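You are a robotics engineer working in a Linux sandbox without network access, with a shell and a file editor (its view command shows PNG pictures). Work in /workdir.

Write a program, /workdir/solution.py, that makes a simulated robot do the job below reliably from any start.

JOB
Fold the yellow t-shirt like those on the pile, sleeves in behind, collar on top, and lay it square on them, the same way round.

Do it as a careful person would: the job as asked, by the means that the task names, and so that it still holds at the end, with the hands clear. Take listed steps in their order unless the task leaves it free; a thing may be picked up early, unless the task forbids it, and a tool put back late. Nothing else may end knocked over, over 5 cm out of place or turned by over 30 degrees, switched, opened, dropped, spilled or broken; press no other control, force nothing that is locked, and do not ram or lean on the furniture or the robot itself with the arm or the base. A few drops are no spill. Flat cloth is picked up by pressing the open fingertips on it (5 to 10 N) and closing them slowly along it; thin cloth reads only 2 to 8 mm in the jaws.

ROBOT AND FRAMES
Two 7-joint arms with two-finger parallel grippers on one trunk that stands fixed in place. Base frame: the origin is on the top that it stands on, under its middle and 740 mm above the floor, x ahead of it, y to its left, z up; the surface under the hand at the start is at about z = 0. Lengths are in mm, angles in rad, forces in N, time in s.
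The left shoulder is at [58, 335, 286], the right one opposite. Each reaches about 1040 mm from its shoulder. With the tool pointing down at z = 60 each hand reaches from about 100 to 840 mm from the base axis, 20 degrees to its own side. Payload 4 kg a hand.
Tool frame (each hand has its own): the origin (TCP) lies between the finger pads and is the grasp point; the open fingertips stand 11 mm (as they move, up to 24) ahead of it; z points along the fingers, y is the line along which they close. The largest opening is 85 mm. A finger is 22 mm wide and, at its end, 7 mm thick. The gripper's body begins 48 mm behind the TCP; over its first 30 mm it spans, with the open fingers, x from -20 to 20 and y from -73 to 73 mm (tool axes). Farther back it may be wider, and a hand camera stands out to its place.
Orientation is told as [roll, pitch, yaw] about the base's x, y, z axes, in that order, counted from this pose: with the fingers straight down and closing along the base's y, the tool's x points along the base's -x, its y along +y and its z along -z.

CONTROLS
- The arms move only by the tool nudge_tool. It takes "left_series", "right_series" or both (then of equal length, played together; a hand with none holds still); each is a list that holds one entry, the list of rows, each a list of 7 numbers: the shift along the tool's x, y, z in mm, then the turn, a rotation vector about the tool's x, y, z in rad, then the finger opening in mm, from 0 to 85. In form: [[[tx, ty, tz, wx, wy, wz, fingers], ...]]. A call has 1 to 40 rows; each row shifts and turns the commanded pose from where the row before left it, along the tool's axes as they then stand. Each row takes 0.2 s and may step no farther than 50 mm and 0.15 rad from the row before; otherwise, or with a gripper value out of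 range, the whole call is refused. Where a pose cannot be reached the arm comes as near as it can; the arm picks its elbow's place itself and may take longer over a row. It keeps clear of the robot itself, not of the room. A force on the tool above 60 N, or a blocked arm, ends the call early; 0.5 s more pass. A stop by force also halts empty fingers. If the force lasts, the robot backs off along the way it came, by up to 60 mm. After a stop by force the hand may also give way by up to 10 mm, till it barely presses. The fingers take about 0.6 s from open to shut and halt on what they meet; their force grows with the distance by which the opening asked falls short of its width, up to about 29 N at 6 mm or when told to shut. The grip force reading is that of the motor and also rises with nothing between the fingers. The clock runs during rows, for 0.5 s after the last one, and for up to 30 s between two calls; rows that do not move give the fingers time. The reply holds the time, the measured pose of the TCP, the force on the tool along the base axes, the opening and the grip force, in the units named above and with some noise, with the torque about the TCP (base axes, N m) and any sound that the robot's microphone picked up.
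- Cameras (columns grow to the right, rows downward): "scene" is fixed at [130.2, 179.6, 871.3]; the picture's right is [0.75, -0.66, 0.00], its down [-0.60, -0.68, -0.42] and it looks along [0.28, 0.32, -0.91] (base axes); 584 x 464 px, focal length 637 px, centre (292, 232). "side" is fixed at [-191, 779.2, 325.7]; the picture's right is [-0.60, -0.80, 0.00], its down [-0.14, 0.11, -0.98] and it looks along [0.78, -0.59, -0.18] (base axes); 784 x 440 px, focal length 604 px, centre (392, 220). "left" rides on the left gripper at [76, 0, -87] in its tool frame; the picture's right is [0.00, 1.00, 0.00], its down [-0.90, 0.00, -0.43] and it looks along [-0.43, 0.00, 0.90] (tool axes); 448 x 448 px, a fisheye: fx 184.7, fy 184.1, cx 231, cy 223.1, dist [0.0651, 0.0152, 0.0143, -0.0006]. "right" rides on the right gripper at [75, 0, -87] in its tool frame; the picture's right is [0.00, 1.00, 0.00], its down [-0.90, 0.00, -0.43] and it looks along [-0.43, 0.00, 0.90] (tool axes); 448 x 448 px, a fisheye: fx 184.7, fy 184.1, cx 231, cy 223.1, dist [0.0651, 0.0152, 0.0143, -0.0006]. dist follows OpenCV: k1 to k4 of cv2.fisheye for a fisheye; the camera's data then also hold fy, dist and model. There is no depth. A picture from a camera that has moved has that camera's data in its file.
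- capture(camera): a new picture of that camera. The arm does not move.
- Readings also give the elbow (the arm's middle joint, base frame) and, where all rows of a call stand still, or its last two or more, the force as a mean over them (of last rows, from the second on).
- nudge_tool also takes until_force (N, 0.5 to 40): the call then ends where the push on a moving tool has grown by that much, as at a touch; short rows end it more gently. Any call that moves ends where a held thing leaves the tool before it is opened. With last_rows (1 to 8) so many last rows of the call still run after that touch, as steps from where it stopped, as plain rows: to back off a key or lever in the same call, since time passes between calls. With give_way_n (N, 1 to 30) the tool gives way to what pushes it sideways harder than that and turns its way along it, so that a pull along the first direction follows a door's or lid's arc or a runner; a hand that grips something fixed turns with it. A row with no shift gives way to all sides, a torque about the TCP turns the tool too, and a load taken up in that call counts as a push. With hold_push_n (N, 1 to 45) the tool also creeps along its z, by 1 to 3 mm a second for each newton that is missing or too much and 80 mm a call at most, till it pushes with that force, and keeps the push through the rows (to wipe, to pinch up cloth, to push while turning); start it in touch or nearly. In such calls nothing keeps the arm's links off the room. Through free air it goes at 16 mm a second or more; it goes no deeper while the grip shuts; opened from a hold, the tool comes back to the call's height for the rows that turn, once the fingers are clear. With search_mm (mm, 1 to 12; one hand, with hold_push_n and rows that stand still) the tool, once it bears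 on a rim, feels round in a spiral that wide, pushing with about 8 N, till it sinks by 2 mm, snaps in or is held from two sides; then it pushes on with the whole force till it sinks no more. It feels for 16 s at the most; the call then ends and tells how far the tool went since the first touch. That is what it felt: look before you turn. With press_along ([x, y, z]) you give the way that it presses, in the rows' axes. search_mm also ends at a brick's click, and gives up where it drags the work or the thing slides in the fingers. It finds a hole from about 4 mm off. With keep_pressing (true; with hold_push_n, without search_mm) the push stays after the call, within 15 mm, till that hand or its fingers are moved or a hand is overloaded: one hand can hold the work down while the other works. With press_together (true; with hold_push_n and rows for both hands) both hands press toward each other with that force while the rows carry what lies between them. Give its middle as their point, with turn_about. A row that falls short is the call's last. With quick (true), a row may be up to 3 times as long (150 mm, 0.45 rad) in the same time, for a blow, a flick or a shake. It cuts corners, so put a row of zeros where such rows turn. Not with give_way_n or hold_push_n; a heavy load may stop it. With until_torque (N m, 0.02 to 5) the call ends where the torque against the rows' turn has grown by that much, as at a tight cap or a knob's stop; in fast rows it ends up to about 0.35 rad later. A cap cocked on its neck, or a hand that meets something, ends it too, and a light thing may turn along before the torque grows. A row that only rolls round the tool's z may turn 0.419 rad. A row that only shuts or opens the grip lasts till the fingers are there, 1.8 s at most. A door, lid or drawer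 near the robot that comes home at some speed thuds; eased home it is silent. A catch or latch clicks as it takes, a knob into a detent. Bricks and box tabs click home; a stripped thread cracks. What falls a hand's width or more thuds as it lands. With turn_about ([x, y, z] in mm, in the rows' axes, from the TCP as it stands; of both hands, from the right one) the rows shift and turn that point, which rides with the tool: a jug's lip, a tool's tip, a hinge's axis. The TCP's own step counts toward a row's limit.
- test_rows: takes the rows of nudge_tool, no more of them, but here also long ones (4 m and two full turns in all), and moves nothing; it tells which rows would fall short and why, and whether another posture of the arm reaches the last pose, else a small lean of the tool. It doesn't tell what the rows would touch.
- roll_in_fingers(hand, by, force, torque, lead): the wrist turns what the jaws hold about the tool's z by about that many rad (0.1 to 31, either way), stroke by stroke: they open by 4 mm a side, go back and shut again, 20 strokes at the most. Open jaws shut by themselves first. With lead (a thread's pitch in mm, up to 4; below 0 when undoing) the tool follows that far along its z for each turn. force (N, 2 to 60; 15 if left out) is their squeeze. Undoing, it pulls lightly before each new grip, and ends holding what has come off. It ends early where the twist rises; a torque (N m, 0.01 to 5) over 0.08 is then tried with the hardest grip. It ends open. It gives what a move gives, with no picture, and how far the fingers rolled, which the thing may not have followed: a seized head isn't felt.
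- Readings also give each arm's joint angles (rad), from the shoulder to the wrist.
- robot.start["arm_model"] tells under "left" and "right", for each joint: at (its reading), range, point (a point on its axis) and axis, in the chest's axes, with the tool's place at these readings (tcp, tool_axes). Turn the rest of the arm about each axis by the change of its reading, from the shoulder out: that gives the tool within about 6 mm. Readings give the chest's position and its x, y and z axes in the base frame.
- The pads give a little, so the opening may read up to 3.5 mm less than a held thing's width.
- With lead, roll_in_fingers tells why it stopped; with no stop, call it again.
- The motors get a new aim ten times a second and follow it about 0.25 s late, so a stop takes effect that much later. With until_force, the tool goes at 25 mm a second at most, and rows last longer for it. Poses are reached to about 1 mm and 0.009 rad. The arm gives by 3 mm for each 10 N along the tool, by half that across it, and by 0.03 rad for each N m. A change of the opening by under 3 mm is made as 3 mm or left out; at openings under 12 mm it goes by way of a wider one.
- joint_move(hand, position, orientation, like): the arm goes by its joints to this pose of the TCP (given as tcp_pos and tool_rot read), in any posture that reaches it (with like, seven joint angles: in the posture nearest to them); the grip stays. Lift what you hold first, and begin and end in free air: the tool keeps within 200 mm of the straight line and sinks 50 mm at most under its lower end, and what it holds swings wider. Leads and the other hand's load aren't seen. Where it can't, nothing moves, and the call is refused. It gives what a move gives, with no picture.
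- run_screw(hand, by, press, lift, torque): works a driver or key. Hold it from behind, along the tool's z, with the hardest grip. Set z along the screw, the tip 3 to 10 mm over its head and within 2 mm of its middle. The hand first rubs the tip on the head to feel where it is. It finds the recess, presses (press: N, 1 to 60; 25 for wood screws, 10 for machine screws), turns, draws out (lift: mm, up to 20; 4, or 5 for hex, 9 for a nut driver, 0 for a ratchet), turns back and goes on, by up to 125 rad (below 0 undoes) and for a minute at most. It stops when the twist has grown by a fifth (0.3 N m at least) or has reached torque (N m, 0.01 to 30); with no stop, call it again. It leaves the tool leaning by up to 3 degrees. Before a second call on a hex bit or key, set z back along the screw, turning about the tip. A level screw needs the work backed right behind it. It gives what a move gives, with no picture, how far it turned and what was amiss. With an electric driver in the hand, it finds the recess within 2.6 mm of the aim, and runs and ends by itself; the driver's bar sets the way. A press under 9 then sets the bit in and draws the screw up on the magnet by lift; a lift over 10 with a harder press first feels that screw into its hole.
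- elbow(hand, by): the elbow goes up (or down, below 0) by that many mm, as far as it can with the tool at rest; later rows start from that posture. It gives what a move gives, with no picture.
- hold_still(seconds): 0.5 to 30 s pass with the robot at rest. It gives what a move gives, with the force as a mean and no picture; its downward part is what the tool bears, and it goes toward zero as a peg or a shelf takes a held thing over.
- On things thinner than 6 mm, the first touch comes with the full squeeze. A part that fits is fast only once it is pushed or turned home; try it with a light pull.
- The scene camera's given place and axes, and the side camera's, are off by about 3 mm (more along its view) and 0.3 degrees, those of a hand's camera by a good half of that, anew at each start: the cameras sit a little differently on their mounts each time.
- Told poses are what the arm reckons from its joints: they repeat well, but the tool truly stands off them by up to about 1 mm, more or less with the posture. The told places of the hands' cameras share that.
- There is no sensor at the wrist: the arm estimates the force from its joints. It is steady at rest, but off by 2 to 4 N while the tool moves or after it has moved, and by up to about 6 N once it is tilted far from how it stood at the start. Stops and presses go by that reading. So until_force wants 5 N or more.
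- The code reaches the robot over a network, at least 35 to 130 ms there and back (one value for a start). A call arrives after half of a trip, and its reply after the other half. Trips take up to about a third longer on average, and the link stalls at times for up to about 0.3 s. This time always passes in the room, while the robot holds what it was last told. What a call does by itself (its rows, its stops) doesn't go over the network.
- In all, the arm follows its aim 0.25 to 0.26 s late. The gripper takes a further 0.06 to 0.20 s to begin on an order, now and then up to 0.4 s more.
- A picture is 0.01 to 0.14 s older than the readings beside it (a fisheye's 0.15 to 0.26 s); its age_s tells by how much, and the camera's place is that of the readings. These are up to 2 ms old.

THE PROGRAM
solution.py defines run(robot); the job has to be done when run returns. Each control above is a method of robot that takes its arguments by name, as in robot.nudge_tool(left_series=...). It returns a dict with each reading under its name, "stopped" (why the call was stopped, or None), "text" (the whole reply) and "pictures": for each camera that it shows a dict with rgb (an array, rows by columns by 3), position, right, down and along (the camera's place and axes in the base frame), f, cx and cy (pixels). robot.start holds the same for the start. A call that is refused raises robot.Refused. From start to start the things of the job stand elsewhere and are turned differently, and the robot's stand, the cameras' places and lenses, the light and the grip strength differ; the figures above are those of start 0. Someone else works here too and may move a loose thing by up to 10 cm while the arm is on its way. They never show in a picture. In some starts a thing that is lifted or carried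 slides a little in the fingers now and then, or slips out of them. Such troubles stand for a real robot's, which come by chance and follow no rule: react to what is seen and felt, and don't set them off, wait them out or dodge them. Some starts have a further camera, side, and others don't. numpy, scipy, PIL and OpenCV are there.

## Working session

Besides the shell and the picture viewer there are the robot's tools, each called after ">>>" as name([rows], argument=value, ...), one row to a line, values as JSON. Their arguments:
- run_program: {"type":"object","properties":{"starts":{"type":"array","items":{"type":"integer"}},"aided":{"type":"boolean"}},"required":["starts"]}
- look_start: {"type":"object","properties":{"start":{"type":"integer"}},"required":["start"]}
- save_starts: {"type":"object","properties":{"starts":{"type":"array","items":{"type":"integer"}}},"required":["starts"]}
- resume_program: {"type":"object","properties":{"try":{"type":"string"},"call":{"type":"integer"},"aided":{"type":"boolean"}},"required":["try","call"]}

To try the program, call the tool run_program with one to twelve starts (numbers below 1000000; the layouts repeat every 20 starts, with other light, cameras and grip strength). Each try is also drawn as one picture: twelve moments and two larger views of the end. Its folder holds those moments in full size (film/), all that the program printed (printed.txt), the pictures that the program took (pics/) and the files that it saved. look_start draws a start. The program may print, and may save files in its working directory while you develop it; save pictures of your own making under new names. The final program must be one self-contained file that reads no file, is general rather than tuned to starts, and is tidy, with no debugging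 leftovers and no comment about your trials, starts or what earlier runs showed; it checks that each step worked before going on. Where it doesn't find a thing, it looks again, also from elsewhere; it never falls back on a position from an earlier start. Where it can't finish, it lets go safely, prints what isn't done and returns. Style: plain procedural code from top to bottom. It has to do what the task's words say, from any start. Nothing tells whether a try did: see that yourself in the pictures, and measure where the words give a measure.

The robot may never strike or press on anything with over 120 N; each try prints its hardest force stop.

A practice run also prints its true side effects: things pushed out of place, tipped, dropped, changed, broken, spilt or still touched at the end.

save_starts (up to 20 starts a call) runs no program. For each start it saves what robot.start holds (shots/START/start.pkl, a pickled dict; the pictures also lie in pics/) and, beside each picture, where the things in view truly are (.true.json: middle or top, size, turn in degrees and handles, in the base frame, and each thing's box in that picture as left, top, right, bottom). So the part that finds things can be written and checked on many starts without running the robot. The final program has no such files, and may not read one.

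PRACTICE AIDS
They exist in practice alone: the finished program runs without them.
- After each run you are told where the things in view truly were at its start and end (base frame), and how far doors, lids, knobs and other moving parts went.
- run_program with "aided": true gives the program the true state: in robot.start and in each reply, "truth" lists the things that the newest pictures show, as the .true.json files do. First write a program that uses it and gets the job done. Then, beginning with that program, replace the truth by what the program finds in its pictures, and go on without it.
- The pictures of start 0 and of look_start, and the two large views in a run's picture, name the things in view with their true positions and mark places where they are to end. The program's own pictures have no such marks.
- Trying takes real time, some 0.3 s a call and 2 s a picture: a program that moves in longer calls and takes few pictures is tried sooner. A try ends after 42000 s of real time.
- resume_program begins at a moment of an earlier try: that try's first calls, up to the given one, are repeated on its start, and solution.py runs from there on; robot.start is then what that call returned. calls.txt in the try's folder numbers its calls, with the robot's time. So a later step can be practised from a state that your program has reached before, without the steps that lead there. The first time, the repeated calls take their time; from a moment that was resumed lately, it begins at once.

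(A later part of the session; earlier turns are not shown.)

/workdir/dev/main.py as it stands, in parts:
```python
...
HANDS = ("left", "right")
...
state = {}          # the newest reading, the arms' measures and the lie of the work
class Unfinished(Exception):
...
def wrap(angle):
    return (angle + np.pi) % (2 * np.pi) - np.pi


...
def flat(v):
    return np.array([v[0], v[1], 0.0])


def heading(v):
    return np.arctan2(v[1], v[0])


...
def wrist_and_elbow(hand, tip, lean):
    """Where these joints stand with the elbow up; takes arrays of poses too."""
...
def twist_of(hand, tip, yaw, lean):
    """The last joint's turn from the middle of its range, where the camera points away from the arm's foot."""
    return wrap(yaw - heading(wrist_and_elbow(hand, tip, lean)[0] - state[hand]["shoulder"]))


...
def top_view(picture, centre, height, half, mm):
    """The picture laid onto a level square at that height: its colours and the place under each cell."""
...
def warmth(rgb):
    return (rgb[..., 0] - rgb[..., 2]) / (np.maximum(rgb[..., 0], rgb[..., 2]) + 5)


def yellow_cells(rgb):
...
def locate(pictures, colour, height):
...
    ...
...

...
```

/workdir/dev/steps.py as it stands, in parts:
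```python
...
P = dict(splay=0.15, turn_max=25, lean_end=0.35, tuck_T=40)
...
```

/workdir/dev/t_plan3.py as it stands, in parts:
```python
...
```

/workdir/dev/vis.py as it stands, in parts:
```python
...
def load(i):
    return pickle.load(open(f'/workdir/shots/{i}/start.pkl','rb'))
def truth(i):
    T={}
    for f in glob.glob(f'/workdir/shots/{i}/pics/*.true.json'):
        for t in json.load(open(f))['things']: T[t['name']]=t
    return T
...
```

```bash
    cloth, table = tint[lit & (tint > 0.55)], tint[lit & (tint > 0.05) & (tint < 0.48)]
    if cloth.size < 50 or table.size < 50:
        return lit & (tint > 0.55)
    return lit & (tint > max(0.5, (np.median(cloth) + np.median(table)) / 2))


def blue_cells(rgb):
    tint = warmth(rgb)
    table = tint[(rgb[..., 0] > 70) & (tint > 0.05) & (tint < 0.48)]
    return (rgb[..., 2] > 28) & (tint < (np.median(table) if table.size else 0.25) - 0.24)


def largest_patch(cells):
    labels, count = ndimage.label(ndimage.binary_opening(cells, iterations=2))
    if count == 0:
        return np.zeros_like(cells)
    return ndimage.binary_fill_holes(labels == 1 + np.argmax(np.bincount(labels.ravel())[1:]))


def patch_in(picture, colour, centre, height, half, mm):
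    """The places covered by the biggest patch of that colour round this centre, or None."""
    rgb, places = top_view(picture, centre, height, half, mm)
    patch = largest_patch(colour(rgb))
    return places[patch] if patch.sum() * mm ** 2 > 4000 else None


def locate(pictures, colour, height):
    """Rough place of the biggest patch of that colour ahead of the robot, or None."""
    cells = False
    for picture in pictures:
        rgb, places = top_view(picture, (400, 0), height, 900, 5.0)
        cells = cells | colour(rgb) & (np.abs(places[..., 0] - 400) < 450)
    patch = largest_patch(cells)
    return places[patch].mean(0) if patch.sum() * 25 > 4000 else None


def mirror_axis(points, angles):
    """Of these directions through the points' middle, the one that mirrors them best."""
    offsets = points - points.mean(0)
    cells = np.round(offsets[:, :2] / 2).astype(int)
    size = np.abs(cells).max() * 2
    grid = np.zeros((2 * size + 1, 2 * size + 1), np.float32)
    grid[cells[:, 0] + size, cells[:, 1] + size] = 1
    scores = []
    for axis in map(toward, angles):
        image = (2 * np.outer(offsets[::7] @ axis, axis) - offsets[::7])[:, :2] / 2 + size
        scores.append(ndimage.map_coordinates(grid, image.T, order=1).mean())
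    return angles[int(np.argmax(scores))]


def rim(along, out, marks):
    """How far a patch reaches outward at each of these marks along it."""
    return np.array([out[np.abs(along - mark) < 3].max(initial=out.min()) for mark in marks])


def collar_direction(points):
    """Of the spread shirt: along its axis, toward the end with the sleeves."""
    up = toward(mirror_axis(points, np.radians(np.arange(0, 180, 2.0))))
    offsets = points - points.mean(0)
    x, y = np.abs(offsets @ np.cross(up, UP)), offsets @ up
    return up * np.sign(y[x > 0.85 * x.max()].mean())


def measure_shirt(points, up):
    """Axes and outline of the shirt, sides folded or not; its origin is on the hem, below the collar's middle."""
    for _ in range(2):
        x, y = points @ np.cross(up, UP), points @ up
        marks = np.linspace(y.min() + 25, y.min() + 0.48 * np.ptp(y), 24)
        middles = (rim(y, x, marks) - rim(y, -x, marks)) / 2
        up = turned(up, -np.median((middles[12:] - middles[:12]) / (marks[12] - marks[0])))
    right = np.cross(up, UP)
    x, y = points @ right, points @ up
    marks = np.arange(-120, 121, 2.0) + (x[y > y.max() - 10].min() + x[y > y.max() - 10].max()) / 2
    tops = np.maximum(rim(x, y, marks), y.max() - 40)
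    windows = np.lib.stride_tricks.sliding_window_view(tops, 57)
    notch = np.minimum(windows[:, 5], windows[:, -6]) - windows[:, 28]
    centre = marks[28 + np.argmax(notch - 2 * np.abs(windows - windows[:, ::-1]).mean(1))]
    hem = np.percentile(y[np.abs(x - centre) < 40], 0.2)
    return dict(points=points, origin=centre * right + hem * up, up=up, right=right, x=x - centre, y=y - hem,
                length=y.max() - hem, colour=yellow_cells, height=CLOTH_TOP)


def measure_pile(points, height):
    """Middle, collar direction and size of the folded shirt that covers these places; None if it is none."""
    angle = np.radians(cv2.minAreaRect(points[:, :2].astype(np.float32))[2])
    offsets = points - points.mean(0)
    dents = []
    for up in map(toward, angle + np.arange(4) * np.pi / 2):
        dents.append(rim(offsets @ np.cross(up, UP), offsets @ up, (-42, 0, 42)) @ (0.5, -1, 0.5))
    up = toward(mirror_axis(points, angle + np.argmax(dents) * np.pi / 2 + np.radians(np.arange(-10, 10.1, 0.5))))
    right = np.cross(up, UP)
    (x0, x1), (y0, y1) = (np.percentile(points @ axis, (0.1, 99.9)) for axis in (right, up))
    if np.diff(np.sort(dents))[-1] < 2.5 or len(points) < 0.8 * (x1 - x0) * (y1 - y0):
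        return None
    return dict(points=points, middle=right * (x0 + x1) / 2 + up * (y0 + y1) / 2, up=up, right=right,
                width=x1 - x0 + 12, length=y1 - y0 + 12, colour=blue_cells, height=height, top=height + 8)


# ---------------------------------------------------------------- looking

def look_over(robot, hand, place, height):
    """A picture from the hand's camera, held that high over this place."""
    out = unit(flat(place - state[hand]["shoulder"]))
    choices = []
    for swing, back in itertools.product((0.0, 0.8, -0.8, 1.6, -1.6), (0.0, 0.15, 0.3, -0.15)):
        yaw, lean = heading(out) + swing, -back * out
        tip = flat(place) + height * UP - 0.5 * height * back * out - tool_axes(yaw, lean) @ CAMERA
        choices.append((min(reach_margin(hand, tip, lean), 25) - 10 * abs(back) - 2 * abs(swing), (tip, yaw, lean)))
    move(robot, {hand: [max(choices, key=lambda choice: choice[0])[1]]}, 85)
    keep(robot.hold_still(seconds=0.5))
    return picture_from(robot, hand)


def search(robot, colour, height, name):
    """Rough place of a thing; the hands turn their cameras round till it shows."""
    for _ in range(4):
        place = locate([picture_from(robot, camera) for camera in ("scene", *HANDS)], colour, height)
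        if place is not None:
            return place
        for hand in HANDS:
            tip, yaw, _ = pose(hand)
            move(robot, {hand: [(flat(tip) + max(tip[2], 260) * UP, yaw + np.pi / 2, UPRIGHT)]}, 85)
    raise Unfinished(name + " is not to be seen")


def look_at_shirt(robot, place, up=None):
    park(robot, state["far"])
    for _ in range(4):
        points = patch_in(look_over(robot, state["near"], place, 400), yellow_cells, place, CLOTH_TOP, 360, 1.5)
        if points is None:
            place = search(robot, yellow_cells, CLOTH_TOP, "the yellow t-shirt")
        elif np.linalg.norm(points.mean(0) - place) > 50:
            place = points.mean(0)
        else:
            return measure_shirt(points, collar_direction(points) if up is None else up)
    raise Unfinished("the yellow t-shirt cannot be made out")


def pile_height(robot, place):
    """Height of the pile's outline, where the sight lines from two views of it cross."""
    cameras, slopes = [], []
    for offset in (150 * state["along"], UPRIGHT):
        picture = look_over(robot, state["far"], place + offset, 330)
        points = patch_in(picture, blue_cells, place, 0.0, 260, 1.5)
        if points is None:
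            return None
        cameras.append(points.mean(0))
        slopes.append((flat(picture["position"]) - points.mean(0)) / picture["position"][2])
    spread = slopes[1] - slopes[0]
    return (cameras[0] - cameras[1]) @ spread / (spread @ spread)


def look_at_pile(robot, place, height=None):
    for attempt in range(4):
        height = height or pile_height(robot, place)
        if height:
            picture = look_over(robot, state["far"], place + 25 * attempt * state["along"], height + 300)
            points = patch_in(picture, blue_cells, place, height, 220, 1.0)
            if points is not None:
                pile = measure_pile(points, height)
                if pile and np.linalg.norm(pile["middle"] - place) < 40:
                    return pile
                place = points.mean(0)
                continue
        place = search(robot, blue_cells, height or 30.0, "the pile")
    raise Unfinished("the pile cannot be made out")


def has_moved(robot, thing):
    """Whether the thing now shows outside the outline that it had when it was measured."""
    outline = cKDTree(thing["points"][::3])
    for camera in ("scene", *HANDS):
        picture = picture_from(robot, camera)
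        points = patch_in(picture, thing["colour"], thing["points"].mean(0), thing["height"], 300, 3.0)
        if points is not None:
            slant = np.linalg.norm(points - flat(picture["position"]), axis=1) / picture["position"][2]
            if np.sum(outline.query(points)[0] > 12 + 14 * slant) > 50:
                return True
    return False


# ---------------------------------------------------------------- planning

def room_margin(places, pile):
    """How far cloth at these places stays from the pile and the robot's feet, and within the known table."""
    offset = places - pile["middle"]
    gap = np.hypot(np.maximum(np.abs(offset @ pile["right"]) - pile["width"] / 2, 0),
                   np.maximum(np.abs(offset @ pile["up"]) - pile["length"] / 2, 0)) - 20
    feet = [np.linalg.norm(places - foot, axis=-1) - 60 for foot in state["feet"]]
    overhang = (places[:, :2] @ state["table"][:, :2].T + state["table"][:, 2]).max(1)
    return np.minimum.reduce([gap, *feet, 150 - overhang])


def crease_ends(shirt, x):
    """The left and right hands' pinch points on the fold line that runs up the shirt at x."""
    ends = [shirt["origin"] + x * shirt["right"] + y * shirt["up"]
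            for y in (rim(shirt["x"], shirt["y"], [x])[0] - 18, 13)]
    return np.array(sorted(ends, key=lambda end: -end[1]))


def shifts_around():
    ticks = np.arange(-320, 321, 8.0)
    return np.array([(x, y, 0) for x in ticks for y in ticks])


def choose_spot(ends, out, width, body, pile):
    """Where and how turned the first fold is to lie, so that both hands also reach the second one."""
    shifts = shifts_around()
    spots, choices = ends.mean(0) + shifts, []
    for turn in np.radians(np.arange(-25, 26, 5.0)):
        way, bar = turned(out, turn), turned(ends[0] - ends[1], turn) / 2
        margins = [room_margin(spots + share * bar + depth * way, pile)
                   for share in np.linspace(-1, 1, 7) for depth in (12, 12 - body)]
        for hand, places in zip(HANDS, (spots + bar, spots - bar)):
            margins += [reach_margin(hand, places + 10 * UP) + 30, reach_margin(hand, places - width * way + 20 * UP)]
        merit = np.minimum(np.minimum.reduce(margins), 25) - 25 * abs(turn) - 0.01 * np.linalg.norm(shifts, axis=1)
        choices.append((merit.max(), spots[np.argmax(merit)], turn))
    return max(choices, key=lambda choice: choice[0])[1:]


def choose_shift(shirt, ends, out, spot, turn, pile):
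    """The slide after which both hands reach the first fold line and can draw it to its spot; None if none is needed."""
    shifts = shifts_around()
    way, rest = turned(out, turn / 2), spot - ends.mean(0) - shifts
    corners = shirt["points"][ConvexHull(shirt["points"][:, :2]).vertices]
    fit = np.minimum.reduce([*(reach_margin(hand, end + shifts + 20 * UP) for hand, end in zip(HANDS, ends)),
                             *(room_margin(corner + shifts, pile) + 25 for corner in corners),
                             rest @ way - abs(turn) * np.linalg.norm(ends[0] - ends[1]) / 2 + 20,
                             55 - np.abs(rest @ np.cross(way, UP))])
    shift = shifts[np.argmax(np.minimum(fit, 18) - 0.02 * np.linalg.norm(shifts, axis=1))]
    return shift if fit[len(shifts) // 2] < 5 and np.linalg.norm(shift) > 15 else None


def plan_stroke(ends, yaws, way, keys):
    """Both hands' poses as they carry the line between ends through keys of (middle, turn, wished lean).

    The first key hovers and the second one pinches. The wrists lean as wished along way, as far as
    reach and room allow, and keep their lean along the line so as not to twist the cloth.
    """
    middles, turns, wishes = (np.array(column) for column in zip(*keys))
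    tips = [middles + turned(end - ends.mean(0), turns) for end in ends]
    ways, bars = turned(way, turns), turned(unit(ends[0] - ends[1]), turns)
    firmness = np.where(np.arange(len(keys)) == 1, 200, 12)

    def leans_of(x):
        return [forward[:, None] * ways + side[:, None] * bars for forward, side in x.reshape(2, 2, -1)]

    def faults(x):
        leans = leans_of(x)
        balls = [arm_balls(hand, tips[i], yaws[i] + turns, leans[i]) for i, hand in enumerate(HANDS)]
        found = [2 * crowding(balls[0][0], balls[1][0], 8), crowding(balls[0][1], balls[1][1], 15)]
        for i, (forward, side) in enumerate(x.reshape(2, 2, -1)):
            found += [np.maximum(15 - reach_margin(HANDS[i], tips[i], leans[i]), 0),
                      crowding(balls[i][0], np.vstack([*balls[1 - i][1:], balls[i][2]]), 20),
                      crowding(np.vstack(balls[i][:2]), POST_BALLS[:, None], 20),
                      firmness * (forward - wishes), 15 * np.diff(forward),
                      8 * side, 20 * (side - side[1]), 15 * np.diff(side)]
        return np.concatenate(found)

    guess = np.array([[wishes, 0 * wishes + side] for side in (0.2, -0.2)]).ravel()
    leans = leans_of(least_squares(faults, guess, bounds=(-0.9, 0.9), max_nfev=40).x)
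    return {hand: list(zip(tips[i], yaws[i] + turns, leans[i])) for i, hand in enumerate(HANDS)}


def plan_tuck(ends, out, flap, spot, turn):
    """Lifts the fold line inward till the flap hangs free, then lays it outward at its spot."""
    line = np.cross(out, UP)
    yaws = [min((heading(line), heading(-line)), key=lambda yaw: abs(twist_of(hand, end, yaw, UPRIGHT)))
            for hand, end in zip(HANDS, ends)]
    middle = ends.mean(0)
    back = max(50, flap - 10 - (spot - middle) @ out + 200 * abs(turn))
    top = middle - back * out
    keys = [(middle + 100 * UP, 0, 0), (middle, 0, 0), (middle - 0.12 * back * out + 45 * UP, 0, 0),
            (middle - 0.5 * back * out + 0.8 * flap * UP, 0, 0), *[(top + (flap - 5) * UP, 0, 0)] * 2]
    run = np.linalg.norm(spot - top)
    for way, height in ((10, flap - 22), (40, flap - 34), (run / 2, flap / 2 + 10), (run - 35, 42), (run - 10, 20), (run, 10)):
        keys.append((top + (spot - top) * way / run + height * UP, turn * way / run, 0.35 * (way / run) ** 2))
    keys.append((spot + 15 * turned(out, turn) + 95 * UP, turn, 0.2))
    return plan_stroke(ends, yaws, out, keys)


def plan_drape(strip, pile):
    """Hangs the strip by its middle, brushes its ends over the pile's collar edge and lays it down."""
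    shoulders = rim(strip["x"], strip["y"], 0.85 * np.percentile(strip["x"], (1, 99))).mean()
    cross = shoulders / 2 - 5
    ends = np.array([strip["origin"] + cross * strip["up"]
                     + side * (rim(strip["y"], side * strip["x"], [cross])[0] - 16) * strip["right"] for side in (-1, 1)])
    ends = ends[np.argsort(-ends[:, 1])]
    yaw = heading((ends[0] - ends[1]) * (1 if state["near"] == "left" else -1))
    middle, turn = ends.mean(0), wrap(heading(pile["up"]) - heading(strip["up"]))
    hang, top, edge = strip["length"] - cross - 15, pile["top"], pile["length"] / 2

    def over_pile(way, height, lean=0.0):
        return pile["middle"] - way * pile["up"] + height * UP, turn, lean

    high = hang + top + 15
    above = over_pile(40 - edge, high)[0]
    keys = [(middle + height * UP, 0, 0) for height in (100, 0, 40, 110, high)]
    keys += [((middle + high * UP) * (1 - f) + above * f, turn * f, 0) for f in np.linspace(0.2, 1, 5)]
    keys += [over_pile(-edge - 32, high), over_pile(-edge - 32, hang + top - 37),
             over_pile(20 - edge, hang + top - 37), over_pile(70 - edge, hang + top - 50),
             over_pile(edge - 68, top + 85, 0.1), over_pile(edge - 43, top + 48, 0.2),
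             over_pile(edge - 26, top + 24, 0.3), over_pile(edge - 19, top + 14, 0.35), over_pile(edge - 10, top + 100, 0.2)]
    return plan_stroke(ends, (yaw, yaw), -strip["up"], keys)


# ---------------------------------------------------------------- handling cloth

def holding():
    return all(HELD < state["reading"][hand + "_grip_width"] < 15 for hand in HANDS)


def follow(robot, stroke, keys, step=22.0):
    """Carries the cloth through these keys of the stroke and tells whether both hands still have it."""
    if not move(robot, {hand: [stroke[hand][key] for key in keys] for hand in HANDS}, 0, step) and holding():
        distances = [np.linalg.norm(stroke["left"][key][0] - pose("left")[0]) for key in keys]
        for key in keys[min(np.argmin(distances) + 1, len(keys) - 1):]:
            move(robot, {hand: [stroke[hand][key]] for hand in HANDS}, 0, step)
    return holding()


def let_go(robot, goals):
    """Opens the fingers, draws them off the cloth along themselves and goes on to these poses."""
    paths = {}
    for hand in HANDS:
        tip, yaw, lean = pose(hand)
        back = -tool_axes(yaw, lean)[:, 2]
        shift = flat(goals[hand][0] - tip)
        paths[hand] = [(tip + way * back + share * shift, yaw, lean)
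                       for way, share in ((0.7, 0), (1.4, 0), (2.1, 0), (12, 0.3), (25, 0.7))] + [goals[hand]]
    if not move(robot, paths, 28, 30):
        move(robot, {hand: [goals[hand]] for hand in HANDS}, 28, 30)


def take_hold(robot, stroke, shirt, opening, watch):
    """Pinches the cloth with both hands and tells whether they have it; with watch, not if the shirt has moved."""
    above = {hand: stroke[hand][0] for hand in HANDS}
    park(robot, state["far"])
    move(robot, {state["near"]: [above[state["near"]]]}, opening)
    settle(robot, state["near"])
    move(robot, {state["far"]: [above[state["far"]]]}, opening)
    arrived = True
    for height in (50, 8):
        arrived = move(robot, {hand: [(stroke[hand][1][0] + height * UP, *stroke[hand][1][1:])] for hand in HANDS}, opening)
        if height == 50 and watch and has_moved(robot, shirt):
            arrived = False
            break
    if arrived:
        rows = [[0, 0, 0, 0, 0, 0, opening]] * 4
        rows += [[0.7 * (-1) ** k, 0, 0, 0, 0, 0, opening * (1 - k / 8)] for k in range(1, 9)] + [[0] * 7] * 2
        keep(robot.nudge_tool(left_series=[rows], right_series=[rows], hold_push_n=7.5))
        if holding():
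            return True
    let_go(robot, above)
    return False


def put_back(robot, stroke, key):
    """Retraces the stroke from this key to where the cloth was taken, and lets go."""
    move(robot, {hand: stroke[hand][key:1:-1] for hand in HANDS}, 0, 22)
    let_go(robot, {hand: stroke[hand][0] for hand in HANDS})


def slide(robot, shirt, shift):
    """Draws the spread shirt over the table under the open fingertips."""
    hand, way = state["near"], unit(shift)
    place = shirt["points"].mean(0) + 85 * way
    yaw = min((heading(way), heading(-way)), key=lambda yaw: abs(twist_of(hand, place + shift / 2, yaw, UPRIGHT)))
    if move(robot, {hand: [(place + 80 * UP, yaw, UPRIGHT), (place - 6 * UP, yaw, UPRIGHT)]}, 85):
        count = int(np.ceil(np.linalg.norm(shift) / 12))
        rows = [[0, 0, 0, 0, 0, 0, 85]] * 3 + [[*map(float, tool_axes(yaw).T @ shift / count), 0, 0, 0, 85]] * count
        keep(robot.nudge_tool(**{hand + "_series": [rows]}, hold_push_n=5))
    move(robot, {hand: [(pose(hand)[0] + 80 * UP, yaw, UPRIGHT)]}, 85)


# ---------------------------------------------------------------- the job

def lies_as_before(shirt, before):
    return before is not None and np.linalg.norm(shirt["origin"] - before["origin"]) < 6


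def fold_sides(robot, shirt, pile):
    """Tucks the sides under till the shirt is a strip that fits the pile, and returns that strip."""
    half, span, length, before = (pile["width"] - FLARE) / 2, np.ptp(shirt["x"]) / 2, shirt["length"], None
    for _ in range(8):
        if abs(shirt["length"] - length) > 40:
            raise Unfinished("the t-shirt lies crumpled")
        sides = [side for side in (-1, 1) if np.percentile(side * shirt["x"], 99.9) > half + 20]
        if not sides:
            return shirt
        side = min(sides, key=lambda side: side * shirt["right"] @ state["along"])
        out, up = side * shirt["right"], shirt["up"]
        crease = half - UNROLL if len(sides) == 2 else half
        ends = crease_ends(shirt, side * crease)
        spot, turn, shift = ends.mean(0) + 8 * out, 0.0, None
        if len(sides) == 2:
            body = crease + rim(shirt["y"], -side * shirt["x"], [length / 4])[0]
            spot, turn = choose_spot(ends, out, 2 * half - UNROLL, body, pile)
            shift = choose_shift(shirt, ends, out, spot, turn, pile)
        place = shirt["points"].mean(0)
        if shift is not None:
            slide(robot, shirt, shift)
            place = place + shift
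        else:
            stroke = plan_tuck(ends, out, span - crease, spot, turn)
            if take_hold(robot, stroke, shirt, 36, not lies_as_before(shirt, before)):
                if not follow(robot, stroke, range(2, 6), 25):
                    put_back(robot, stroke, 4)
                else:
                    follow(robot, stroke, range(6, 12))
                    let_go(robot, {hand: stroke[hand][-1] for hand in HANDS})
                    place, up = spot - (35 * len(sides) + 45) * turned(out, turn), turned(up, turn)
        before, shirt = shirt, look_at_shirt(robot, place, up)
    raise Unfinished("the sides are not folded in")


def glimpse_pile(robot, pile):
    """The pile as it lies now, seen from where the hands are."""
    for camera in (*HANDS, "scene"):
        points = patch_in(picture_from(robot, camera), blue_cells, pile["middle"], pile["height"], 260, 1.0)
        seen = None if points is None else measure_pile(points, pile["height"])
        if seen and abs(seen["width"] - pile["width"]) + abs(seen["length"] - pile["length"]) < 25:
            return seen
    return pile


def lay_on_pile(robot, strip, pile):
    """Folds the strip in half onto the pile and returns the pile as last seen."""
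    before = None
    for _ in range(4):
        stroke = plan_drape(strip, pile)
        if take_hold(robot, stroke, strip, 44, not lies_as_before(strip, before)):
            if follow(robot, stroke, range(2, 3)):
                break
            put_back(robot, stroke, 2)
        before, strip = strip, look_at_shirt(robot, strip["points"].mean(0), strip["up"])
    else:
        raise Unfinished("the strip cannot be taken up; the t-shirt is not on the pile")
    for tries_left in (2, 1, 0):
        if not (follow(robot, stroke, range(3, 11), 28) and follow(robot, stroke, range(11, 18), 20)):
            raise Unfinished("the t-shirt slipped from a hand")
        if not tries_left or not has_moved(robot, pile):
            break
        follow(robot, stroke, [*range(16, 12, -1), *range(9, 3, -1)], 28)
        pile = glimpse_pile(robot, pile)
        stroke = plan_drape(strip, pile)
    let_go(robot, {hand: stroke[hand][-1] for hand in HANDS})
    return pile


def misfit(robot, pile):
    """By how many mm each edge of the laid shirt stands out over the pile's."""
    near = state["near"]
    tip, yaw, lean = pose(near)
    move(robot, {near: [(tip + 100 * state["along"] + 60 * UP, yaw, lean)]}, 28)
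    park(robot, near)
    picture = look_over(robot, state["far"], pile["middle"], pile["top"] + 300)
    points = patch_in(picture, yellow_cells, pile["middle"], pile["top"] + 10, 260, 1.5)
    if points is None:
        raise Unfinished("the t-shirt is not on the pile")
    return np.array([np.percentile((points - pile["middle"]) @ (side * pile[axis]), 99.9) - pile[size] / 2
                     for axis, size in (("right", "width"), ("up", "length")) for side in (-1, 1)])


def do_job(robot):
    place = search(robot, yellow_cells, CLOTH_TOP, "the yellow t-shirt")
    state["near"], state["far"] = HANDS if place[1] > 0 else HANDS[::-1]
    state["along"] = unit(place)
    pile = look_at_pile(robot, search(robot, blue_cells, 30.0, "the pile"))
    shirt = look_at_shirt(robot, place)
    state["feet"] = [np.zeros(3), *(flat(state[hand]["shoulder"]) for hand in HANDS)]
    state["table"] = ConvexHull(np.vstack([shirt["points"], pile["points"], *state["feet"]])[:, :2]).equations
    strip = fold_sides(robot, shirt, pile)
    pile = lay_on_pile(robot, strip, pile)
    edges = misfit(robot, pile)
    if np.abs([*edges, edges[:2].sum(), edges[2:].sum()]).max() > 25:
        raise Unfinished("the t-shirt lies on the pile, but its edges are off by %s mm" % np.round(edges))
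    print("The t-shirt lies folded on the pile; its edges are within %.0f mm of the pile's." % np.abs(edges).max())


def run(robot):
    keep(robot.start)
    read_arms(robot.start)
    try:
        do_job(robot)
    except (Unfinished, robot.Refused) as reason:
        print("Not done:", reason)
        if any(state["reading"][hand + "_grip_width"] < 15 for hand in HANDS):
            let_go(robot, {hand: (pose(hand)[0] + 80 * UP, *pose(hand)[1:]) for hand in HANDS})
E
cat > dev/t_plan3.py <<'E'
import sys, time; sys.path.insert(0,'/workdir/dev')
import numpy as np
from vis import load, truth
exec(open('/workdir/dev/main.py').read())
def pts(poly,c,up):
    g=np.zeros((600,600),np.uint8); cv2.fillPoly(g,[np.array(poly).astype(np.int32)+300],1); yy,xx=np.nonzero(g[::2,::2]); x=xx*2-300.; y=yy*2-300.
    return c+np.outer(x,np.cross(up,UP))+np.outer(y,up)
H=np.array([(133,-178),(133,25),(170,8),(213,80),(133,132),(47,174),(25,164),(0,162)])
def outline(l,r):
    a=H.copy(); a[:,0]=np.minimum(a[:,0],r); b=H[::-1].copy(); b[:,0]=-np.minimum(b[:,0],l)
    for p,e in((a,r),(b,l)):
        if e<133: p[(np.abs(p[:,0])==e)&(p[:,1]>0),1]=174-(e-47)*0.49
    return np.vstack([a,b])
def report(tag,st,verbose=False):
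    T={h:[np.array(c) for c in zip(*st[h])] for h in HANDS}; B=[arm_balls(h,*T[h]) for h in HANDS]
    gap=lambda a,b:(np.linalg.norm(a[:,None,:,:3]-b[None,:,:,:3],axis=-1)-a[:,None,:,3]-b[None,:,:,3]).min()
    s=f'  {tag}: hands {gap(B[0][0],B[1][0]):.0f} arms {gap(B[0][1],B[1][1]):.0f}'
    for h in (state['near'],state['far']):
        i=HANDS.index(h); bar=np.array([unit(a-b) for a,b in zip(T[state['near']][0],T[state['far']][0])]); side=np.sum(T[h][2]*bar,1)
        way=np.cross(bar,UP); way*=np.sign((T[h][0][-2]-T[h][0][-5])@way[-2]); fw=np.sum(T[h][2]*way,1)
        tw=[abs(twist_of(h,*p)) for p in st[h]]
        s+=f' | reach {reach_margin(h,T[h][0],T[h][2]).min():.0f} arm {gap(B[i][0],np.vstack([*B[1-i][1:],B[i][2]])):.0f} post {gap(np.vstack(B[i][:2]),POST_BALLS[:,None]):.0f} side {side[1]:.2f}>{side[-2]:.2f} fw {fw[-2]:.2f} tw {max(tw):.1f}'
    print(s)
for i in map(int,sys.argv[1:] or range(20)):
    s=load(i); read_arms(s); T=truth(i)
    sh=T['yellow t-shirt']; c=flat(sh['centre']); sign=np.sign(c[1])
    state["near"], state["far"] = HANDS if sign > 0 else HANDS[::-1]
    A,Bp=unit((1, sign, 0)), unit((1, -sign, 0)); state['along']=unit(c)
    up=unit(flat(sh['neck'])-c)
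    p=T.get('folded blue t-shirt') or dict(centre=[101,147,30],yaw=127)
    pu=toward(np.radians(p['yaw']+90)); pile=dict(middle=flat(p['centre']),up=pu,right=np.cross(pu,UP),width=163,length=176,top=40)
    P=pts(outline(300,300),c,up); shirt=measure_shirt(P,collar_direction(P))
    state["feet"] = [np.zeros(3), *(flat(state[hand]["shoulder"]) for hand in HANDS)]
    state["table"] = ConvexHull(np.vstack([shirt["points"], pts([(-76,-82),(76,-82),(76,82),(-76,82)],pile['middle'],pu), *state["feet"]])[:, :2]).equations
    half=75.5; cr=half-UNROLL; log=''
    for _ in range(3):
        side=min((-1,1), key=lambda side: side * shirt["right"] @ state["along"]); out=side*shirt['right']; ends=crease_ends(shirt,side*cr)
        spot,turn=choose_spot(ends,out,2*half-UNROLL,cr+133,pile); shift=choose_shift(shirt,ends,out,spot,turn,pile)
        if shift is None: break
        log+=f' shift {shift@A:.0f},{shift@Bp:.0f}'; c=c+shift; shirt=measure_shirt(pts(outline(300,300),c,up),up)
    print(i,'A' if sign>0 else 'B',f'spot {spot@A:.0f},{spot@Bp:.0f} turn {np.degrees(turn):.0f}',log, f'b range {(shirt["points"]@Bp).min():.0f} {(shirt["points"]@Bp).max():.0f}')
    t=time.time(); report('t1',plan_tuck(ends,out,213-cr,spot,turn))
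    up=turned(up,turn); c=spot+12*turned(out,turn)+turned(c-ends.mean(0),turn)
    shirt=measure_shirt(pts(outline(*((cr,300) if side<0 else (300,cr))),c,up),up); out=-side*shirt['right']; ends=crease_ends(shirt,-side*half)
    report('t2',plan_tuck(ends,out,213-half,ends.mean(0)+8*out,0.0))
    strip=measure_shirt(pts(outline(half,half),c+20*out,up),up)
    report('dr',plan_drape(strip,pile)); 
E
time python3 dev/t_plan3.py 0 3 14 17
```

```text
0 A spot 376,170 turn -10  shift -57,79 b range -59 310
  t1: hands 133 arms 161 | reach 15 arm 125 post 247 side -0.10>-0.16 fw 0.23 tw 0.8 | reach 15 arm 160 post 235 side 0.02>0.01 fw 0.28 tw 1.6
  t2: hands 148 arms 212 | reach 57 arm 144 post 271 side 0.00>0.00 fw 0.27 tw 1.1 | reach 15 arm 211 post 246 side 0.00>0.00 fw 0.06 tw 1.6
  dr: hands 8 arms 55 | reach 14 arm 19 post 257 side 0.30>0.41 fw -0.29 tw 1.2 | reach 110 arm 20 post 20 side -0.10>-0.10 fw -0.03 tw 0.9
3 B spot 417,165 turn 15  shift -51,85 b range -35 323
  t1: hands 143 arms 192 | reach 15 arm 157 post 271 side -0.05>-0.08 fw 0.16 tw 1.1 | reach 15 arm 191 post 237 side 0.00>0.00 fw 0.28 tw 1.8
  t2: hands 109 arms 219 | reach 101 arm 191 post 271 side 0.00>0.00 fw 0.27 tw 1.3 | reach 15 arm 218 post 246 side -0.02>-0.03 fw 0.06 tw 1.4
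  dr: hands 8 arms 57 | reach 38 arm 82 post 234 side 0.19>0.19 fw 0.27 tw 1.7 | reach 102 arm 56 post 80 side -0.20>-0.20 fw 0.26 tw 0.5
14 B spot 324,218 turn 0  shift 51,107 b range 18 394
  t1: hands 152 arms 204 | reach 17 arm 150 post 184 side 0.00>0.00 fw 0.27 tw 0.4 | reach 35 arm 216 post 250 side -0.00>0.00 fw 0.27 tw 1.3
  t2: hands 147 arms 196 | reach 42 arm 152 post 246 side 0.00>-0.00 fw 0.27 tw 0.7 | reach 15 arm 207 post 246 side 0.02>0.03 fw 0.12 tw 1.3
  dr: hands 8 arms 109 | reach 91 arm 102 post 27 side 0.43>0.38 fw 0.27 tw 2.3 | reach 14 arm 39 post 20 side 0.08>0.19 fw 0.64 tw 1.0
17 A spot 416,103 turn -10  shift -23,91 b range -94 275
  t1: hands 102 arms 193 | reach 15 arm 117 post 271 side -0.08>-0.13 fw 0.00 tw 1.2 | reach 15 arm 191 post 218 side -0.02>-0.02 fw 0.28 tw 1.4
  t2: hands 110 arms 222 | reach 63 arm 143 post 271 side 0.00>-0.00 fw 0.27 tw 1.4 | reach 15 arm 221 post 230 side -0.03>-0.04 fw 0.06 tw 1.3
  dr: hands 8 arms 52 | reach 14 arm 45 post 50 side 0.05>-0.23 fw 0.22 tw 3.1 | reach 15 arm 51 post 19 side -0.32>-0.38 fw -0.04 tw 0.7
real	0m24.521s
user	0m41.875s
sys	0m0.060s
```

```bash
cd /workdir; python3 - <<'E'
import re
s=open('dev/main.py').read()
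s=s.replace('''    """How far cloth at these places stays from the pile and the robot's feet, and within the known table."""''','''    """How far cloth at these places stays from the pile and the robot's feet."""''')
s=s.replace('''    overhang = (places[:, :2] @ state["table"][:, :2].T + state["table"][:, 2]).max(1)
    return np.minimum.reduce([gap, *feet, 150 - overhang])
''','''    return np.minimum.reduce([gap, *feet])


def overhang(places):
    """How far these places lie outside the part of the table that is known, as things stood round it."""
    return np.maximum((places[:, :2] @ state["table"][:, :2].T + state["table"][:, 2]).max(1), 0)
''')
s=s.replace('''        merit = np.minimum(np.minimum.reduce(margins), 25) - 25 * abs(turn) - 0.01 * np.linalg.norm(shifts, axis=1)
''','''        outside = np.maximum.reduce([overhang(spots + share * bar - depth * way) for share in (-1.15, 1.15) for depth in (0, body)])
        merit = (np.minimum(np.minimum.reduce(margins), 22) - 25 * abs(turn) - 0.15 * outside
                 - 0.01 * np.linalg.norm(shifts, axis=1))
''')
s=s.replace('''    return wrap(yaw - heading(wrist_and_elbow(hand, tip, lean)[0] - state[hand]["shoulder"]))''','''    return wrap(yaw - heading((wrist_and_elbow(hand, tip, lean)[0] - state[hand]["shoulder"]).T))''')
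s=s.replace('''                      firmness * (forward - wishes), 15 * np.diff(forward),''','''                      60 * np.maximum(np.abs(twist_of(HANDS[i], tips[i], yaws[i] + turns, leans[i])) - 2.4, 0),
                      firmness * (forward - wishes), 10 * np.diff(forward),''')
s=s.replace('''    guess = np.array([[wishes, 0 * wishes + side] for side in (0.2, -0.2)]).ravel()
    leans = leans_of(least_squares(faults, guess, bounds=(-0.9, 0.9), max_nfev=40).x)
''','''    guesses = [np.array([[sense * wishes, 0 * wishes + side] for side in (0.2, -0.2)]).ravel() for sense in (1, -1)]
    fits = [least_squares(faults, guess, bounds=(-0.9, 0.9), max_nfev=30, ftol=1e-3) for guess in guesses]
    leans = leans_of(min(fits, key=lambda fit: fit.cost).x)
''')
open('dev/main.py','w').write(s)
t=open('dev/t_plan3.py').read()
t=t.replace("    report('t2',","    print(f'  folded b range {(shirt[\"points\"]@Bp).min():.0f} {(shirt[\"points\"]@Bp).max():.0f}')\n    if 0: report('t2',")
open('dev/t_plan3.py','w').write(t)
E
export OMP_NUM_THREADS=1 OPENBLAS_NUM_THREADS=1; (python3 dev/t_plan3.py 0 1 2 3 4 5 6 7 8 9 > /tmp/a.txt & python3 dev/t_plan3.py 10 11 12 13 14 15 16 17 18 19 > /tmp/b.txt; wait); cat /tmp/a.txt /tmp/b.txt | cut -c1-200
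```

```text
0 A spot 433,45 turn -25  shift -57,45 b range -93 276
  t1: hands 147 arms 203 | reach 15 arm 106 post 271 side -0.02>-0.03 fw -0.08 tw 1.5 | reach 15 arm 202 post 188 side 0.02>0.02 fw 0.30 tw 2.1
  folded b range -118 252
  dr: hands 8 arms 21 | reach 15 arm 19 post 257 side 0.31>0.43 fw -0.28 tw 1.1 | reach 25 arm 20 post 20 side -0.10>-0.10 fw -0.03 tw 0.9
1 A spot 367,175 turn -10  shift -11,158 b range -61 318
  t1: hands 136 arms 169 | reach 15 arm 122 post 232 side -0.08>-0.14 fw 0.29 tw 0.7 | reach 15 arm 168 post 237 side 0.02>0.01 fw 0.30 tw 1.5
  folded b range 6 358
  dr: hands 8 arms 107 | reach 14 arm 39 post 182 side 0.17>0.08 fw -0.42 tw 1.8 | reach 149 arm 104 post 20 side -0.22>-0.15 fw 0.00 tw 0.5
2 A spot 428,-97 turn -20  b range -244 129
  t1: hands 176 arms 119 | reach 15 arm 122 post 271 side 0.12>0.19 fw 0.09 tw 1.3 | reach 15 arm 93 post 116 side -0.09>-0.08 fw 0.30 tw 1.2
  folded b range -251 117
  dr: hands 5 arms 13 | reach 14 arm 48 post 174 side 0.33>0.16 fw -0.44 tw 1.8 | reach 12 arm 16 post 20 side -0.03>-0.01 fw 0.11 tw 1.0
3 B spot 462,6 turn 25  shift -51,-6 b range -125 233
  t1: hands 121 arms 205 | reach 15 arm 131 post 271 side 0.04>0.06 fw 0.06 tw 1.9 | reach 15 arm 198 post 170 side -0.05>-0.04 fw 0.30 tw 1.5
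  folded b range -152 242
  dr: hands 8 arms 21 | reach 37 arm 82 post 233 side 0.18>0.19 fw 0.30 tw 1.7 | reach 26 arm 20 post 79 side -0.21>-0.21 fw 0.29 tw 0.9
4 B spot 441,13 turn 25  shift 11,-11 b range -126 236
  t1: hands 111 arms 214 | reach 15 arm 110 post 271 side -0.02>-0.00 fw -0.06 tw 1.7 | reach 15 arm 208 post 174 side -0.01>-0.01 fw 0.30 tw 1.6
  folded b range -154 239
  dr: hands 8 arms 21 | reach 35 arm 56 post 218 side 0.21>0.22 fw 0.29 tw 1.4 | reach 15 arm 20 post 20 side -0.18>-0.18 fw 0.25 tw 1.0
5 A spot 437,14 turn -25  shift -23,11 b range -119 241
  t1: hands 112 arms 215 | reach 15 arm 108 post 271 side -0.01>0.00 fw -0.07 tw 1.7 | reach 15 arm 207 post 173 side -0.02>-0.02 fw 0.30 tw 1.5
  folded b range -147 223
  dr: hands 8 arms 21 | reach 15 arm 131 post 233 side 0.19>0.21 fw 0.27 tw 1.0 | reach 29 arm 20 post 37 side -0.20>-0.19 fw 0.18 tw 1.4
6 B spot 378,169 turn 0  b range -53 308
  t1: hands 95 arms 169 | reach 15 arm 124 post 252 side -0.09>-0.15 fw 0.20 tw 1.0 | reach 15 arm 168 post 236 side -0.00>-0.00 fw 0.29 tw 1.6
  folded b range -14 347
  dr: hands 8 arms 99 | reach 58 arm 111 post 164 side 0.19>0.19 fw 0.30 tw 2.2 | reach 75 arm 98 post 67 side -0.20>-0.20 fw 0.29 tw 0.7
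7 A spot 341,187 turn 0  shift -34,181 b range -65 309
  t1: hands 143 arms 187 | reach 15 arm 125 post 194 side -0.03>-0.03 fw 0.30 tw 0.8 | reach 15 arm 191 post 235 side 0.02>0.01 fw 0.30 tw 1.4
  folded b range -7 367
  dr: hands 8 arms 90 | reach 15 arm 43 post 179 side 0.29>0.32 fw -0.29 tw 1.4 | reach 133 arm 86 post 20 side -0.10>0.00 fw 0.03 tw 0.8
8 A spot 438,21 turn -15  shift -28,-6 b range -148 222
  t1: hands 121 arms 235 | reach 15 arm 109 post 271 side 0.03>0.05 fw -0.06 tw 1.7 | reach 15 arm 220 post 182 side -0.05>-0.05 fw 0.30 tw 1.4
  folded b range -140 230
  dr: hands 8 arms 21 | reach 15 arm 84 post 246 side 0.25>0.32 fw 0.20 tw 0.9 | reach 25 arm 19 post 37 side -0.14>-0.10 fw -0.24 tw 1.3
9 A spot 359,185 turn -10  shift -45,181 b range -61 324
  t1: hands 141 arms 182 | reach 15 arm 126 post 211 side -0.04>-0.08 fw 0.33 tw 0.6 | reach 15 arm 183 post 238 side 0.02>0.02 fw 0.30 tw 1.4
  folded b range 4 367
  dr: hands 8 arms 80 | reach 15 arm 21 post 202 side 0.29>0.29 fw -0.40 tw 1.4 | reach 128 arm 62 post 20 side -0.10>-0.01 fw 0.04 tw 0.7
10 A spot 438,-35 turn -10  b range -192 197
  t1: hands 166 arms 169 | reach 15 arm 118 post 271 side 0.08>0.13 fw 0.01 tw 1.4 | reach 15 arm 151 post 144 side -0.04>-0.03 fw 0.30 tw 1.1
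  folded b range -190 177
  dr: hands 8 arms 21 | reach 15 arm 20 post 185 side 0.33>0.37 fw -0.37 tw 1.3 | reach 15 arm 20 post 20 side -0.05>0.07 fw -0.00 tw 1.0
11 B spot 383,152 turn 0  shift 57,57 b range -15 361
  t1: hands 101 arms 192 | reach 15 arm 124 post 270 side -0.06>-0.11 fw 0.04 tw 1.0 | reach 27 arm 191 post 239 side -0.00>-0.00 fw 0.29 tw 1.5
  folded b range -28 348
  dr: hands 8 arms 78 | reach 108 arm 133 post 132 side 0.25>0.24 fw 0.24 tw 2.0 | reach 15 arm 77 post 44 side -0.15>-0.10 fw 0.44 tw 0.8
12 A spot 436,-64 turn -15  b range -219 160
  t1: hands 173 arms 154 | reach 15 arm 115 post 271 side 0.11>0.16 fw 0.02 tw 1.3 | reach 15 arm 131 post 137 side -0.07>-0.06 fw 0.30 tw 1.2
  folded b range -221 147
  dr: hands 7 arms 14 | reach 15 arm 112 post 229 side 0.28>0.30 fw 0.20 tw 1.1 | reach 15 arm 18 post 28 side -0.11>-0.12 fw 0.22 tw 1.3
13 B spot 364,182 turn 0  b range -47 314
  t1: hands 141 arms 182 | reach 15 arm 126 post 222 side -0.07>-0.10 fw 0.31 tw 0.8 | reach 15 arm 182 post 239 side -0.00>-0.00 fw 0.29 tw 1.5
  folded b range -7 351
  dr: hands 8 arms 113 | reach 115 arm 151 post 191 side 0.20>0.20 fw 0.34 tw 1.7 | reach 15 arm 112 post 68 side -0.19>-0.20 fw 0.34 tw 0.7
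14 B spot 329,189 turn 0  shift 68,102 b range 12 389
  t1: hands 150 arms 201 | reach 15 arm 130 post 181 side -0.01>-0.01 fw 0.29 tw 0.5 | reach 25 arm 209 post 249 side -0.00>-0.00 fw 0.29 tw 1.3
  folded b range -9 358
  dr: hands 8 arms 107 | reach 99 arm 103 post 24 side 0.39>0.35 fw 0.28 tw 2.3 | reach 13 arm 39 post 20 side 0.02>0.17 fw 0.66 tw 1.1
15 B spot 425,79 turn 15  b range -75 285
  t1: hands 106 arms 204 | reach 15 arm 112 post 271 side -0.05>-0.07 fw -0.04 tw 1.2 | reach 15 arm 203 post 206 side -0.01>-0.01 fw 0.30 tw 1.5
  folded b range -93 297
  dr: hands 8 arms 43 | reach 59 arm 118 post 184 side 0.19>0.19 fw 0.30 tw 1.8 | reach 33 arm 43 post 29 side -0.20>-0.20 fw 0.29 tw 0.7
16 A spot 427,-117 turn -25  shift -6,28 b range -241 117
  t1: hands 195 arms 126 | reach 14 arm 121 post 271 side 0.23>0.26 fw 0.20 tw 1.3 | reach 14 arm 90 post 120 side -0.14>-0.12 fw 0.30 tw 1.4
  folded b range -276 93
  dr: hands 5 arms 11 | reach 14 arm 40 post 172 side 0.33>0.18 fw -0.48 tw 1.7 | reach 10 arm 16 post 20 side -0.02>0.01 fw 0.05 tw 0.9
17 A spot 446,-39 turn -20  b range -185 184
  t1: hands 173 arms 176 | reach 15 arm 121 post 271 side 0.11>0.15 fw 0.03 tw 1.5 | reach 15 arm 155 post 149 side -0.07>-0.06 fw 0.30 tw 1.3
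  folded b range -195 172
  dr: hands 7 arms 17 | reach 15 arm 57 post 128 side 0.17>-0.01 fw -0.23 tw 2.4 | reach 18 arm 19 post 19 side -0.21>-0.16 fw 0.08 tw 1.0
18 B spot 386,160 turn 5  shift -57,0 b range -30 324
  t1: hands 135 arms 166 | reach 15 arm 123 post 259 side -0.09>-0.16 fw 0.16 tw 0.9 | reach 15 arm 165 post 241 side 0.01>0.01 fw 0.30 tw 1.6
  folded b range -22 342
  dr: hands 8 arms 94 | reach 111 arm 145 post 233 side 0.19>0.20 fw 0.30 tw 1.2 | reach 15 arm 92 post 53 side -0.20>-0.20 fw 0.27 tw 1.1
19 A spot 445,22 turn -25  shift -40,85 b range -107 250
  t1: hands 114 arms 221 | reach 15 arm 118 post 271 side 0.00>0.01 fw -0.03 tw 1.7 | reach 15 arm 215 post 177 side -0.02>-0.02 fw 0.30 tw 1.5
  folded b range -137 232
  dr: hands 8 arms 21 | reach 15 arm 31 post 241 side 0.20>0.19 fw -0.34 tw 1.4 | reach 28 arm 20 post 20 side -0.19>-0.16 fw 0.15 tw 0.8
```

>>> save_starts(starts=[1000,1001,1002,1003,1004,1005,1006,1007,1008,1009,1010,1011,1012,1013,1014,1015,1016,1017,1018,1019])

```text
shots/1000: start.pkl, pics/000_scene.true.json, pics/000_right.true.json, pics/000_left.true.json, pics/000_side.true.json
shots/1001: start.pkl, pics/000_scene.true.json, pics/000_right.true.json, pics/000_left.true.json, pics/000_side.true.json
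shots/1002: start.pkl, pics/000_scene.true.json, pics/000_right.true.json, pics/000_left.true.json, pics/000_side.true.json
shots/1003: start.pkl, pics/000_scene.true.json, pics/000_right.true.json, pics/000_left.true.json, pics/000_side.true.json
shots/1004: start.pkl, pics/000_scene.true.json, pics/000_right.true.json, pics/000_left.true.json, pics/000_side.true.json
shots/1005: start.pkl, pics/000_scene.true.json, pics/000_right.true.json, pics/000_left.true.json, pics/000_side.true.json
shots/1006: start.pkl, pics/000_scene.true.json, pics/000_right.true.json, pics/000_left.true.json, pics/000_side.true.json
shots/1007: start.pkl, pics/000_scene.true.json, pics/000_right.true.json, pics/000_left.true.json, pics/000_side.true.json
shots/1008: start.pkl, pics/000_scene.true.json, pics/000_right.true.json, pics/000_left.true.json, pics/000_side.true.json
shots/1009: start.pkl, pics/000_scene.true.json, pics/000_right.true.json, pics/000_left.true.json, pics/000_side.true.json
shots/1010: start.pkl, pics/000_scene.true.json, pics/000_right.true.json, pics/000_left.true.json, pics/000_side.true.json
shots/1011: start.pkl, pics/000_scene.true.json, pics/000_right.true.json, pics/000_left.true.json, pics/000_side.true.json
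shots/1012: start.pkl, pics/000_scene.true.json, pics/000_right.true.json, pics/000_left.true.json, pics/000_side.true.json
shots/1013: start.pkl, pics/000_scene.true.json, pics/000_right.true.json, pics/000_left.true.json, pics/000_side.true.json
shots/1014: start.pkl, pics/000_scene.true.json, pics/000_right.true.json, pics/000_left.true.json, pics/000_side.true.json
shots/1015: start.pkl, pics/000_scene.true.json, pics/000_right.true.json, pics/000_left.true.json, pics/000_side.true.json
shots/1016: start.pkl, pics/000_scene.true.json, pics/000_right.true.json, pics/000_left.true.json, pics/000_side.true.json
shots/1017: start.pkl, pics/000_scene.true.json, pics/000_right.true.json, pics/000_left.true.json, pics/000_side.true.json
shots/1018: start.pkl, pics/000_scene.true.json, pics/000_right.true.json, pics/000_left.true.json, pics/000_side.true.json
shots/1019: start.pkl, pics/000_scene.true.json, pics/000_right.true.json, pics/000_left.true.json, pics/000_side.true.json
```

```bash
cd /workdir; cat > dev/t_dir.py <<'E'
import sys, os; sys.path.insert(0,'/workdir/dev')
import numpy as np
from vis import load, truth
exec(open('/workdir/dev/main.py').read())
def tdir(pictures, centre):
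    total=0
    for picture in pictures:
        rgb,_=top_view(picture,centre,0.0,450,2.0)
        tint=warmth(rgb)
        bare=ndimage.binary_erosion((rgb[...,0]>50)&(tint>0.05)&~yellow_cells(rgb),iterations=6)
        grey=np.log(rgb.sum(-1)+10)
        slope=ndimage.gaussian_filter(grey,1.5,order=(0,1))+1j*ndimage.gaussian_filter(grey,1.5,order=(1,0))
        t=ndimage.gaussian_filter(np.minimum(np.abs(slope),0.01)*np.exp(2j*np.angle(slope)),5)
        total=total+np.sum((np.abs(t)*np.exp(2j*np.angle(t)))[bare])
    return np.degrees(np.angle(total)/4)%90
for i in sorted(map(int,os.listdir('/workdir/shots'))):
    s=load(i); T=truth(i); P=s['pictures']; pics=[P[n] for n in ('scene','left','right')]
    c=locate(pics,yellow_cells,6); p=locate(pics,blue_cells,30)
    tb=T.get('folded blue t-shirt')
    print(i,list(P)==list(P) and len(P),'dir %.0f %.0f %.0f all %.0f'%(*[tdir([q],c) for q in pics],tdir(pics,c)),'shirt err %.0f'%np.linalg.norm(c-flat(T['yellow t-shirt']['centre'])),'pile err',None if p is None else round(np.linalg.norm(p-flat(tb['centre'] if tb else (101,147)))), 'vs layout %.0f'%np.linalg.norm(flat(T['yellow t-shirt']['centre'])-flat(truth(i%20)['yellow t-shirt']['centre'])))
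E
python3 dev/t_dir.py
```

```text
0 4 dir 45 45 45 all 45 shirt err 5 pile err 0 vs layout 0
1 4 dir 47 45 45 all 46 shirt err 3 pile err 2 vs layout 0
2 4 dir 47 45 45 all 45 shirt err 4 pile err 1 vs layout 0
3 4 dir 41 43 44 all 43 shirt err 3 pile err 5 vs layout 0
4 4 dir 45 44 43 all 44 shirt err 2 pile err 9 vs layout 0
5 4 dir 44 43 43 all 43 shirt err 4 pile err 2 vs layout 0
6 4 dir 46 44 44 all 45 shirt err 2 pile err 6 vs layout 0
7 4 dir 44 45 46 all 45 shirt err 3 pile err 3 vs layout 0
8 4 dir 45 45 45 all 45 shirt err 2 pile err 1 vs layout 0
9 4 dir 50 44 44 all 45 shirt err 8 pile err 2 vs layout 0
10 4 dir 46 45 44 all 45 shirt err 2 pile err 1 vs layout 0
11 4 dir 45 44 46 all 45 shirt err 2 pile err 2 vs layout 0
12 4 dir 47 45 43 all 45 shirt err 4 pile err 3 vs layout 0
13 4 dir 45 44 45 all 45 shirt err 1 pile err 1 vs layout 0
14 4 dir 46 45 44 all 45 shirt err 4 pile err 7 vs layout 0
15 4 dir 42 45 45 all 44 shirt err 5 pile err 4 vs layout 0
16 4 dir 49 45 44 all 45 shirt err 2 pile err 4 vs layout 0
17 4 dir 48 44 45 all 45 shirt err 5 pile err 4 vs layout 0
18 4 dir 46 44 46 all 45 shirt err 3 pile err 2 vs layout 0
19 4 dir 47 45 45 all 46 shirt err 7 pile err 1 vs layout 0
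1000 4 dir 45 45 45 all 45 shirt err 8 pile err 7 vs layout 0
1001 4 dir 43 43 44 all 44 shirt err 4 pile err 2 vs layout 0
1002 4 dir 44 44 44 all 44 shirt err 3 pile err 2 vs layout 0
1003 4 dir 42 43 44 all 43 shirt err 2 pile err 4 vs layout 0
1004 4 dir 47 45 46 all 46 shirt err 1 pile err 6 vs layout 0
1005 4 dir 49 45 43 all 44 shirt err 7 pile err 3 vs layout 0
1006 4 dir 44 43 46 all 44 shirt err 2 pile err 3 vs layout 0
1007 4 dir 42 44 44 all 44 shirt err 5 pile err 1 vs layout 0
1008 4 dir 46 44 45 all 45 shirt err 6 pile err 1 vs layout 0
1009 4 dir 46 45 44 all 45 shirt err 5 pile err 1 vs layout 0
1010 4 dir 45 46 44 all 45 shirt err 2 pile err 1 vs layout 0
1011 4 dir 46 45 46 all 46 shirt err 4 pile err 6 vs layout 0
1012 4 dir 44 44 43 all 44 shirt err 2 pile err 1 vs layout 0
1013 4 dir 46 43 45 all 45 shirt err 3 pile err 2 vs layout 0
1014 4 dir 45 45 44 all 45 shirt err 7 pile err 52 vs layout 0
1015 4 dir 45 42 44 all 43 shirt err 3 pile err 2 vs layout 0
1016 4 dir 46 45 45 all 45 shirt err 7 pile err 6 vs layout 0
1017 4 dir 45 44 44 all 44 shirt err 2 pile err 3 vs layout 0
1018 4 dir 48 46 45 all 46 shirt err 2 pile err 2 vs layout 0
1019 4 dir 49 45 46 all 46 shirt err 8 pile err 8 vs layout 0
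```

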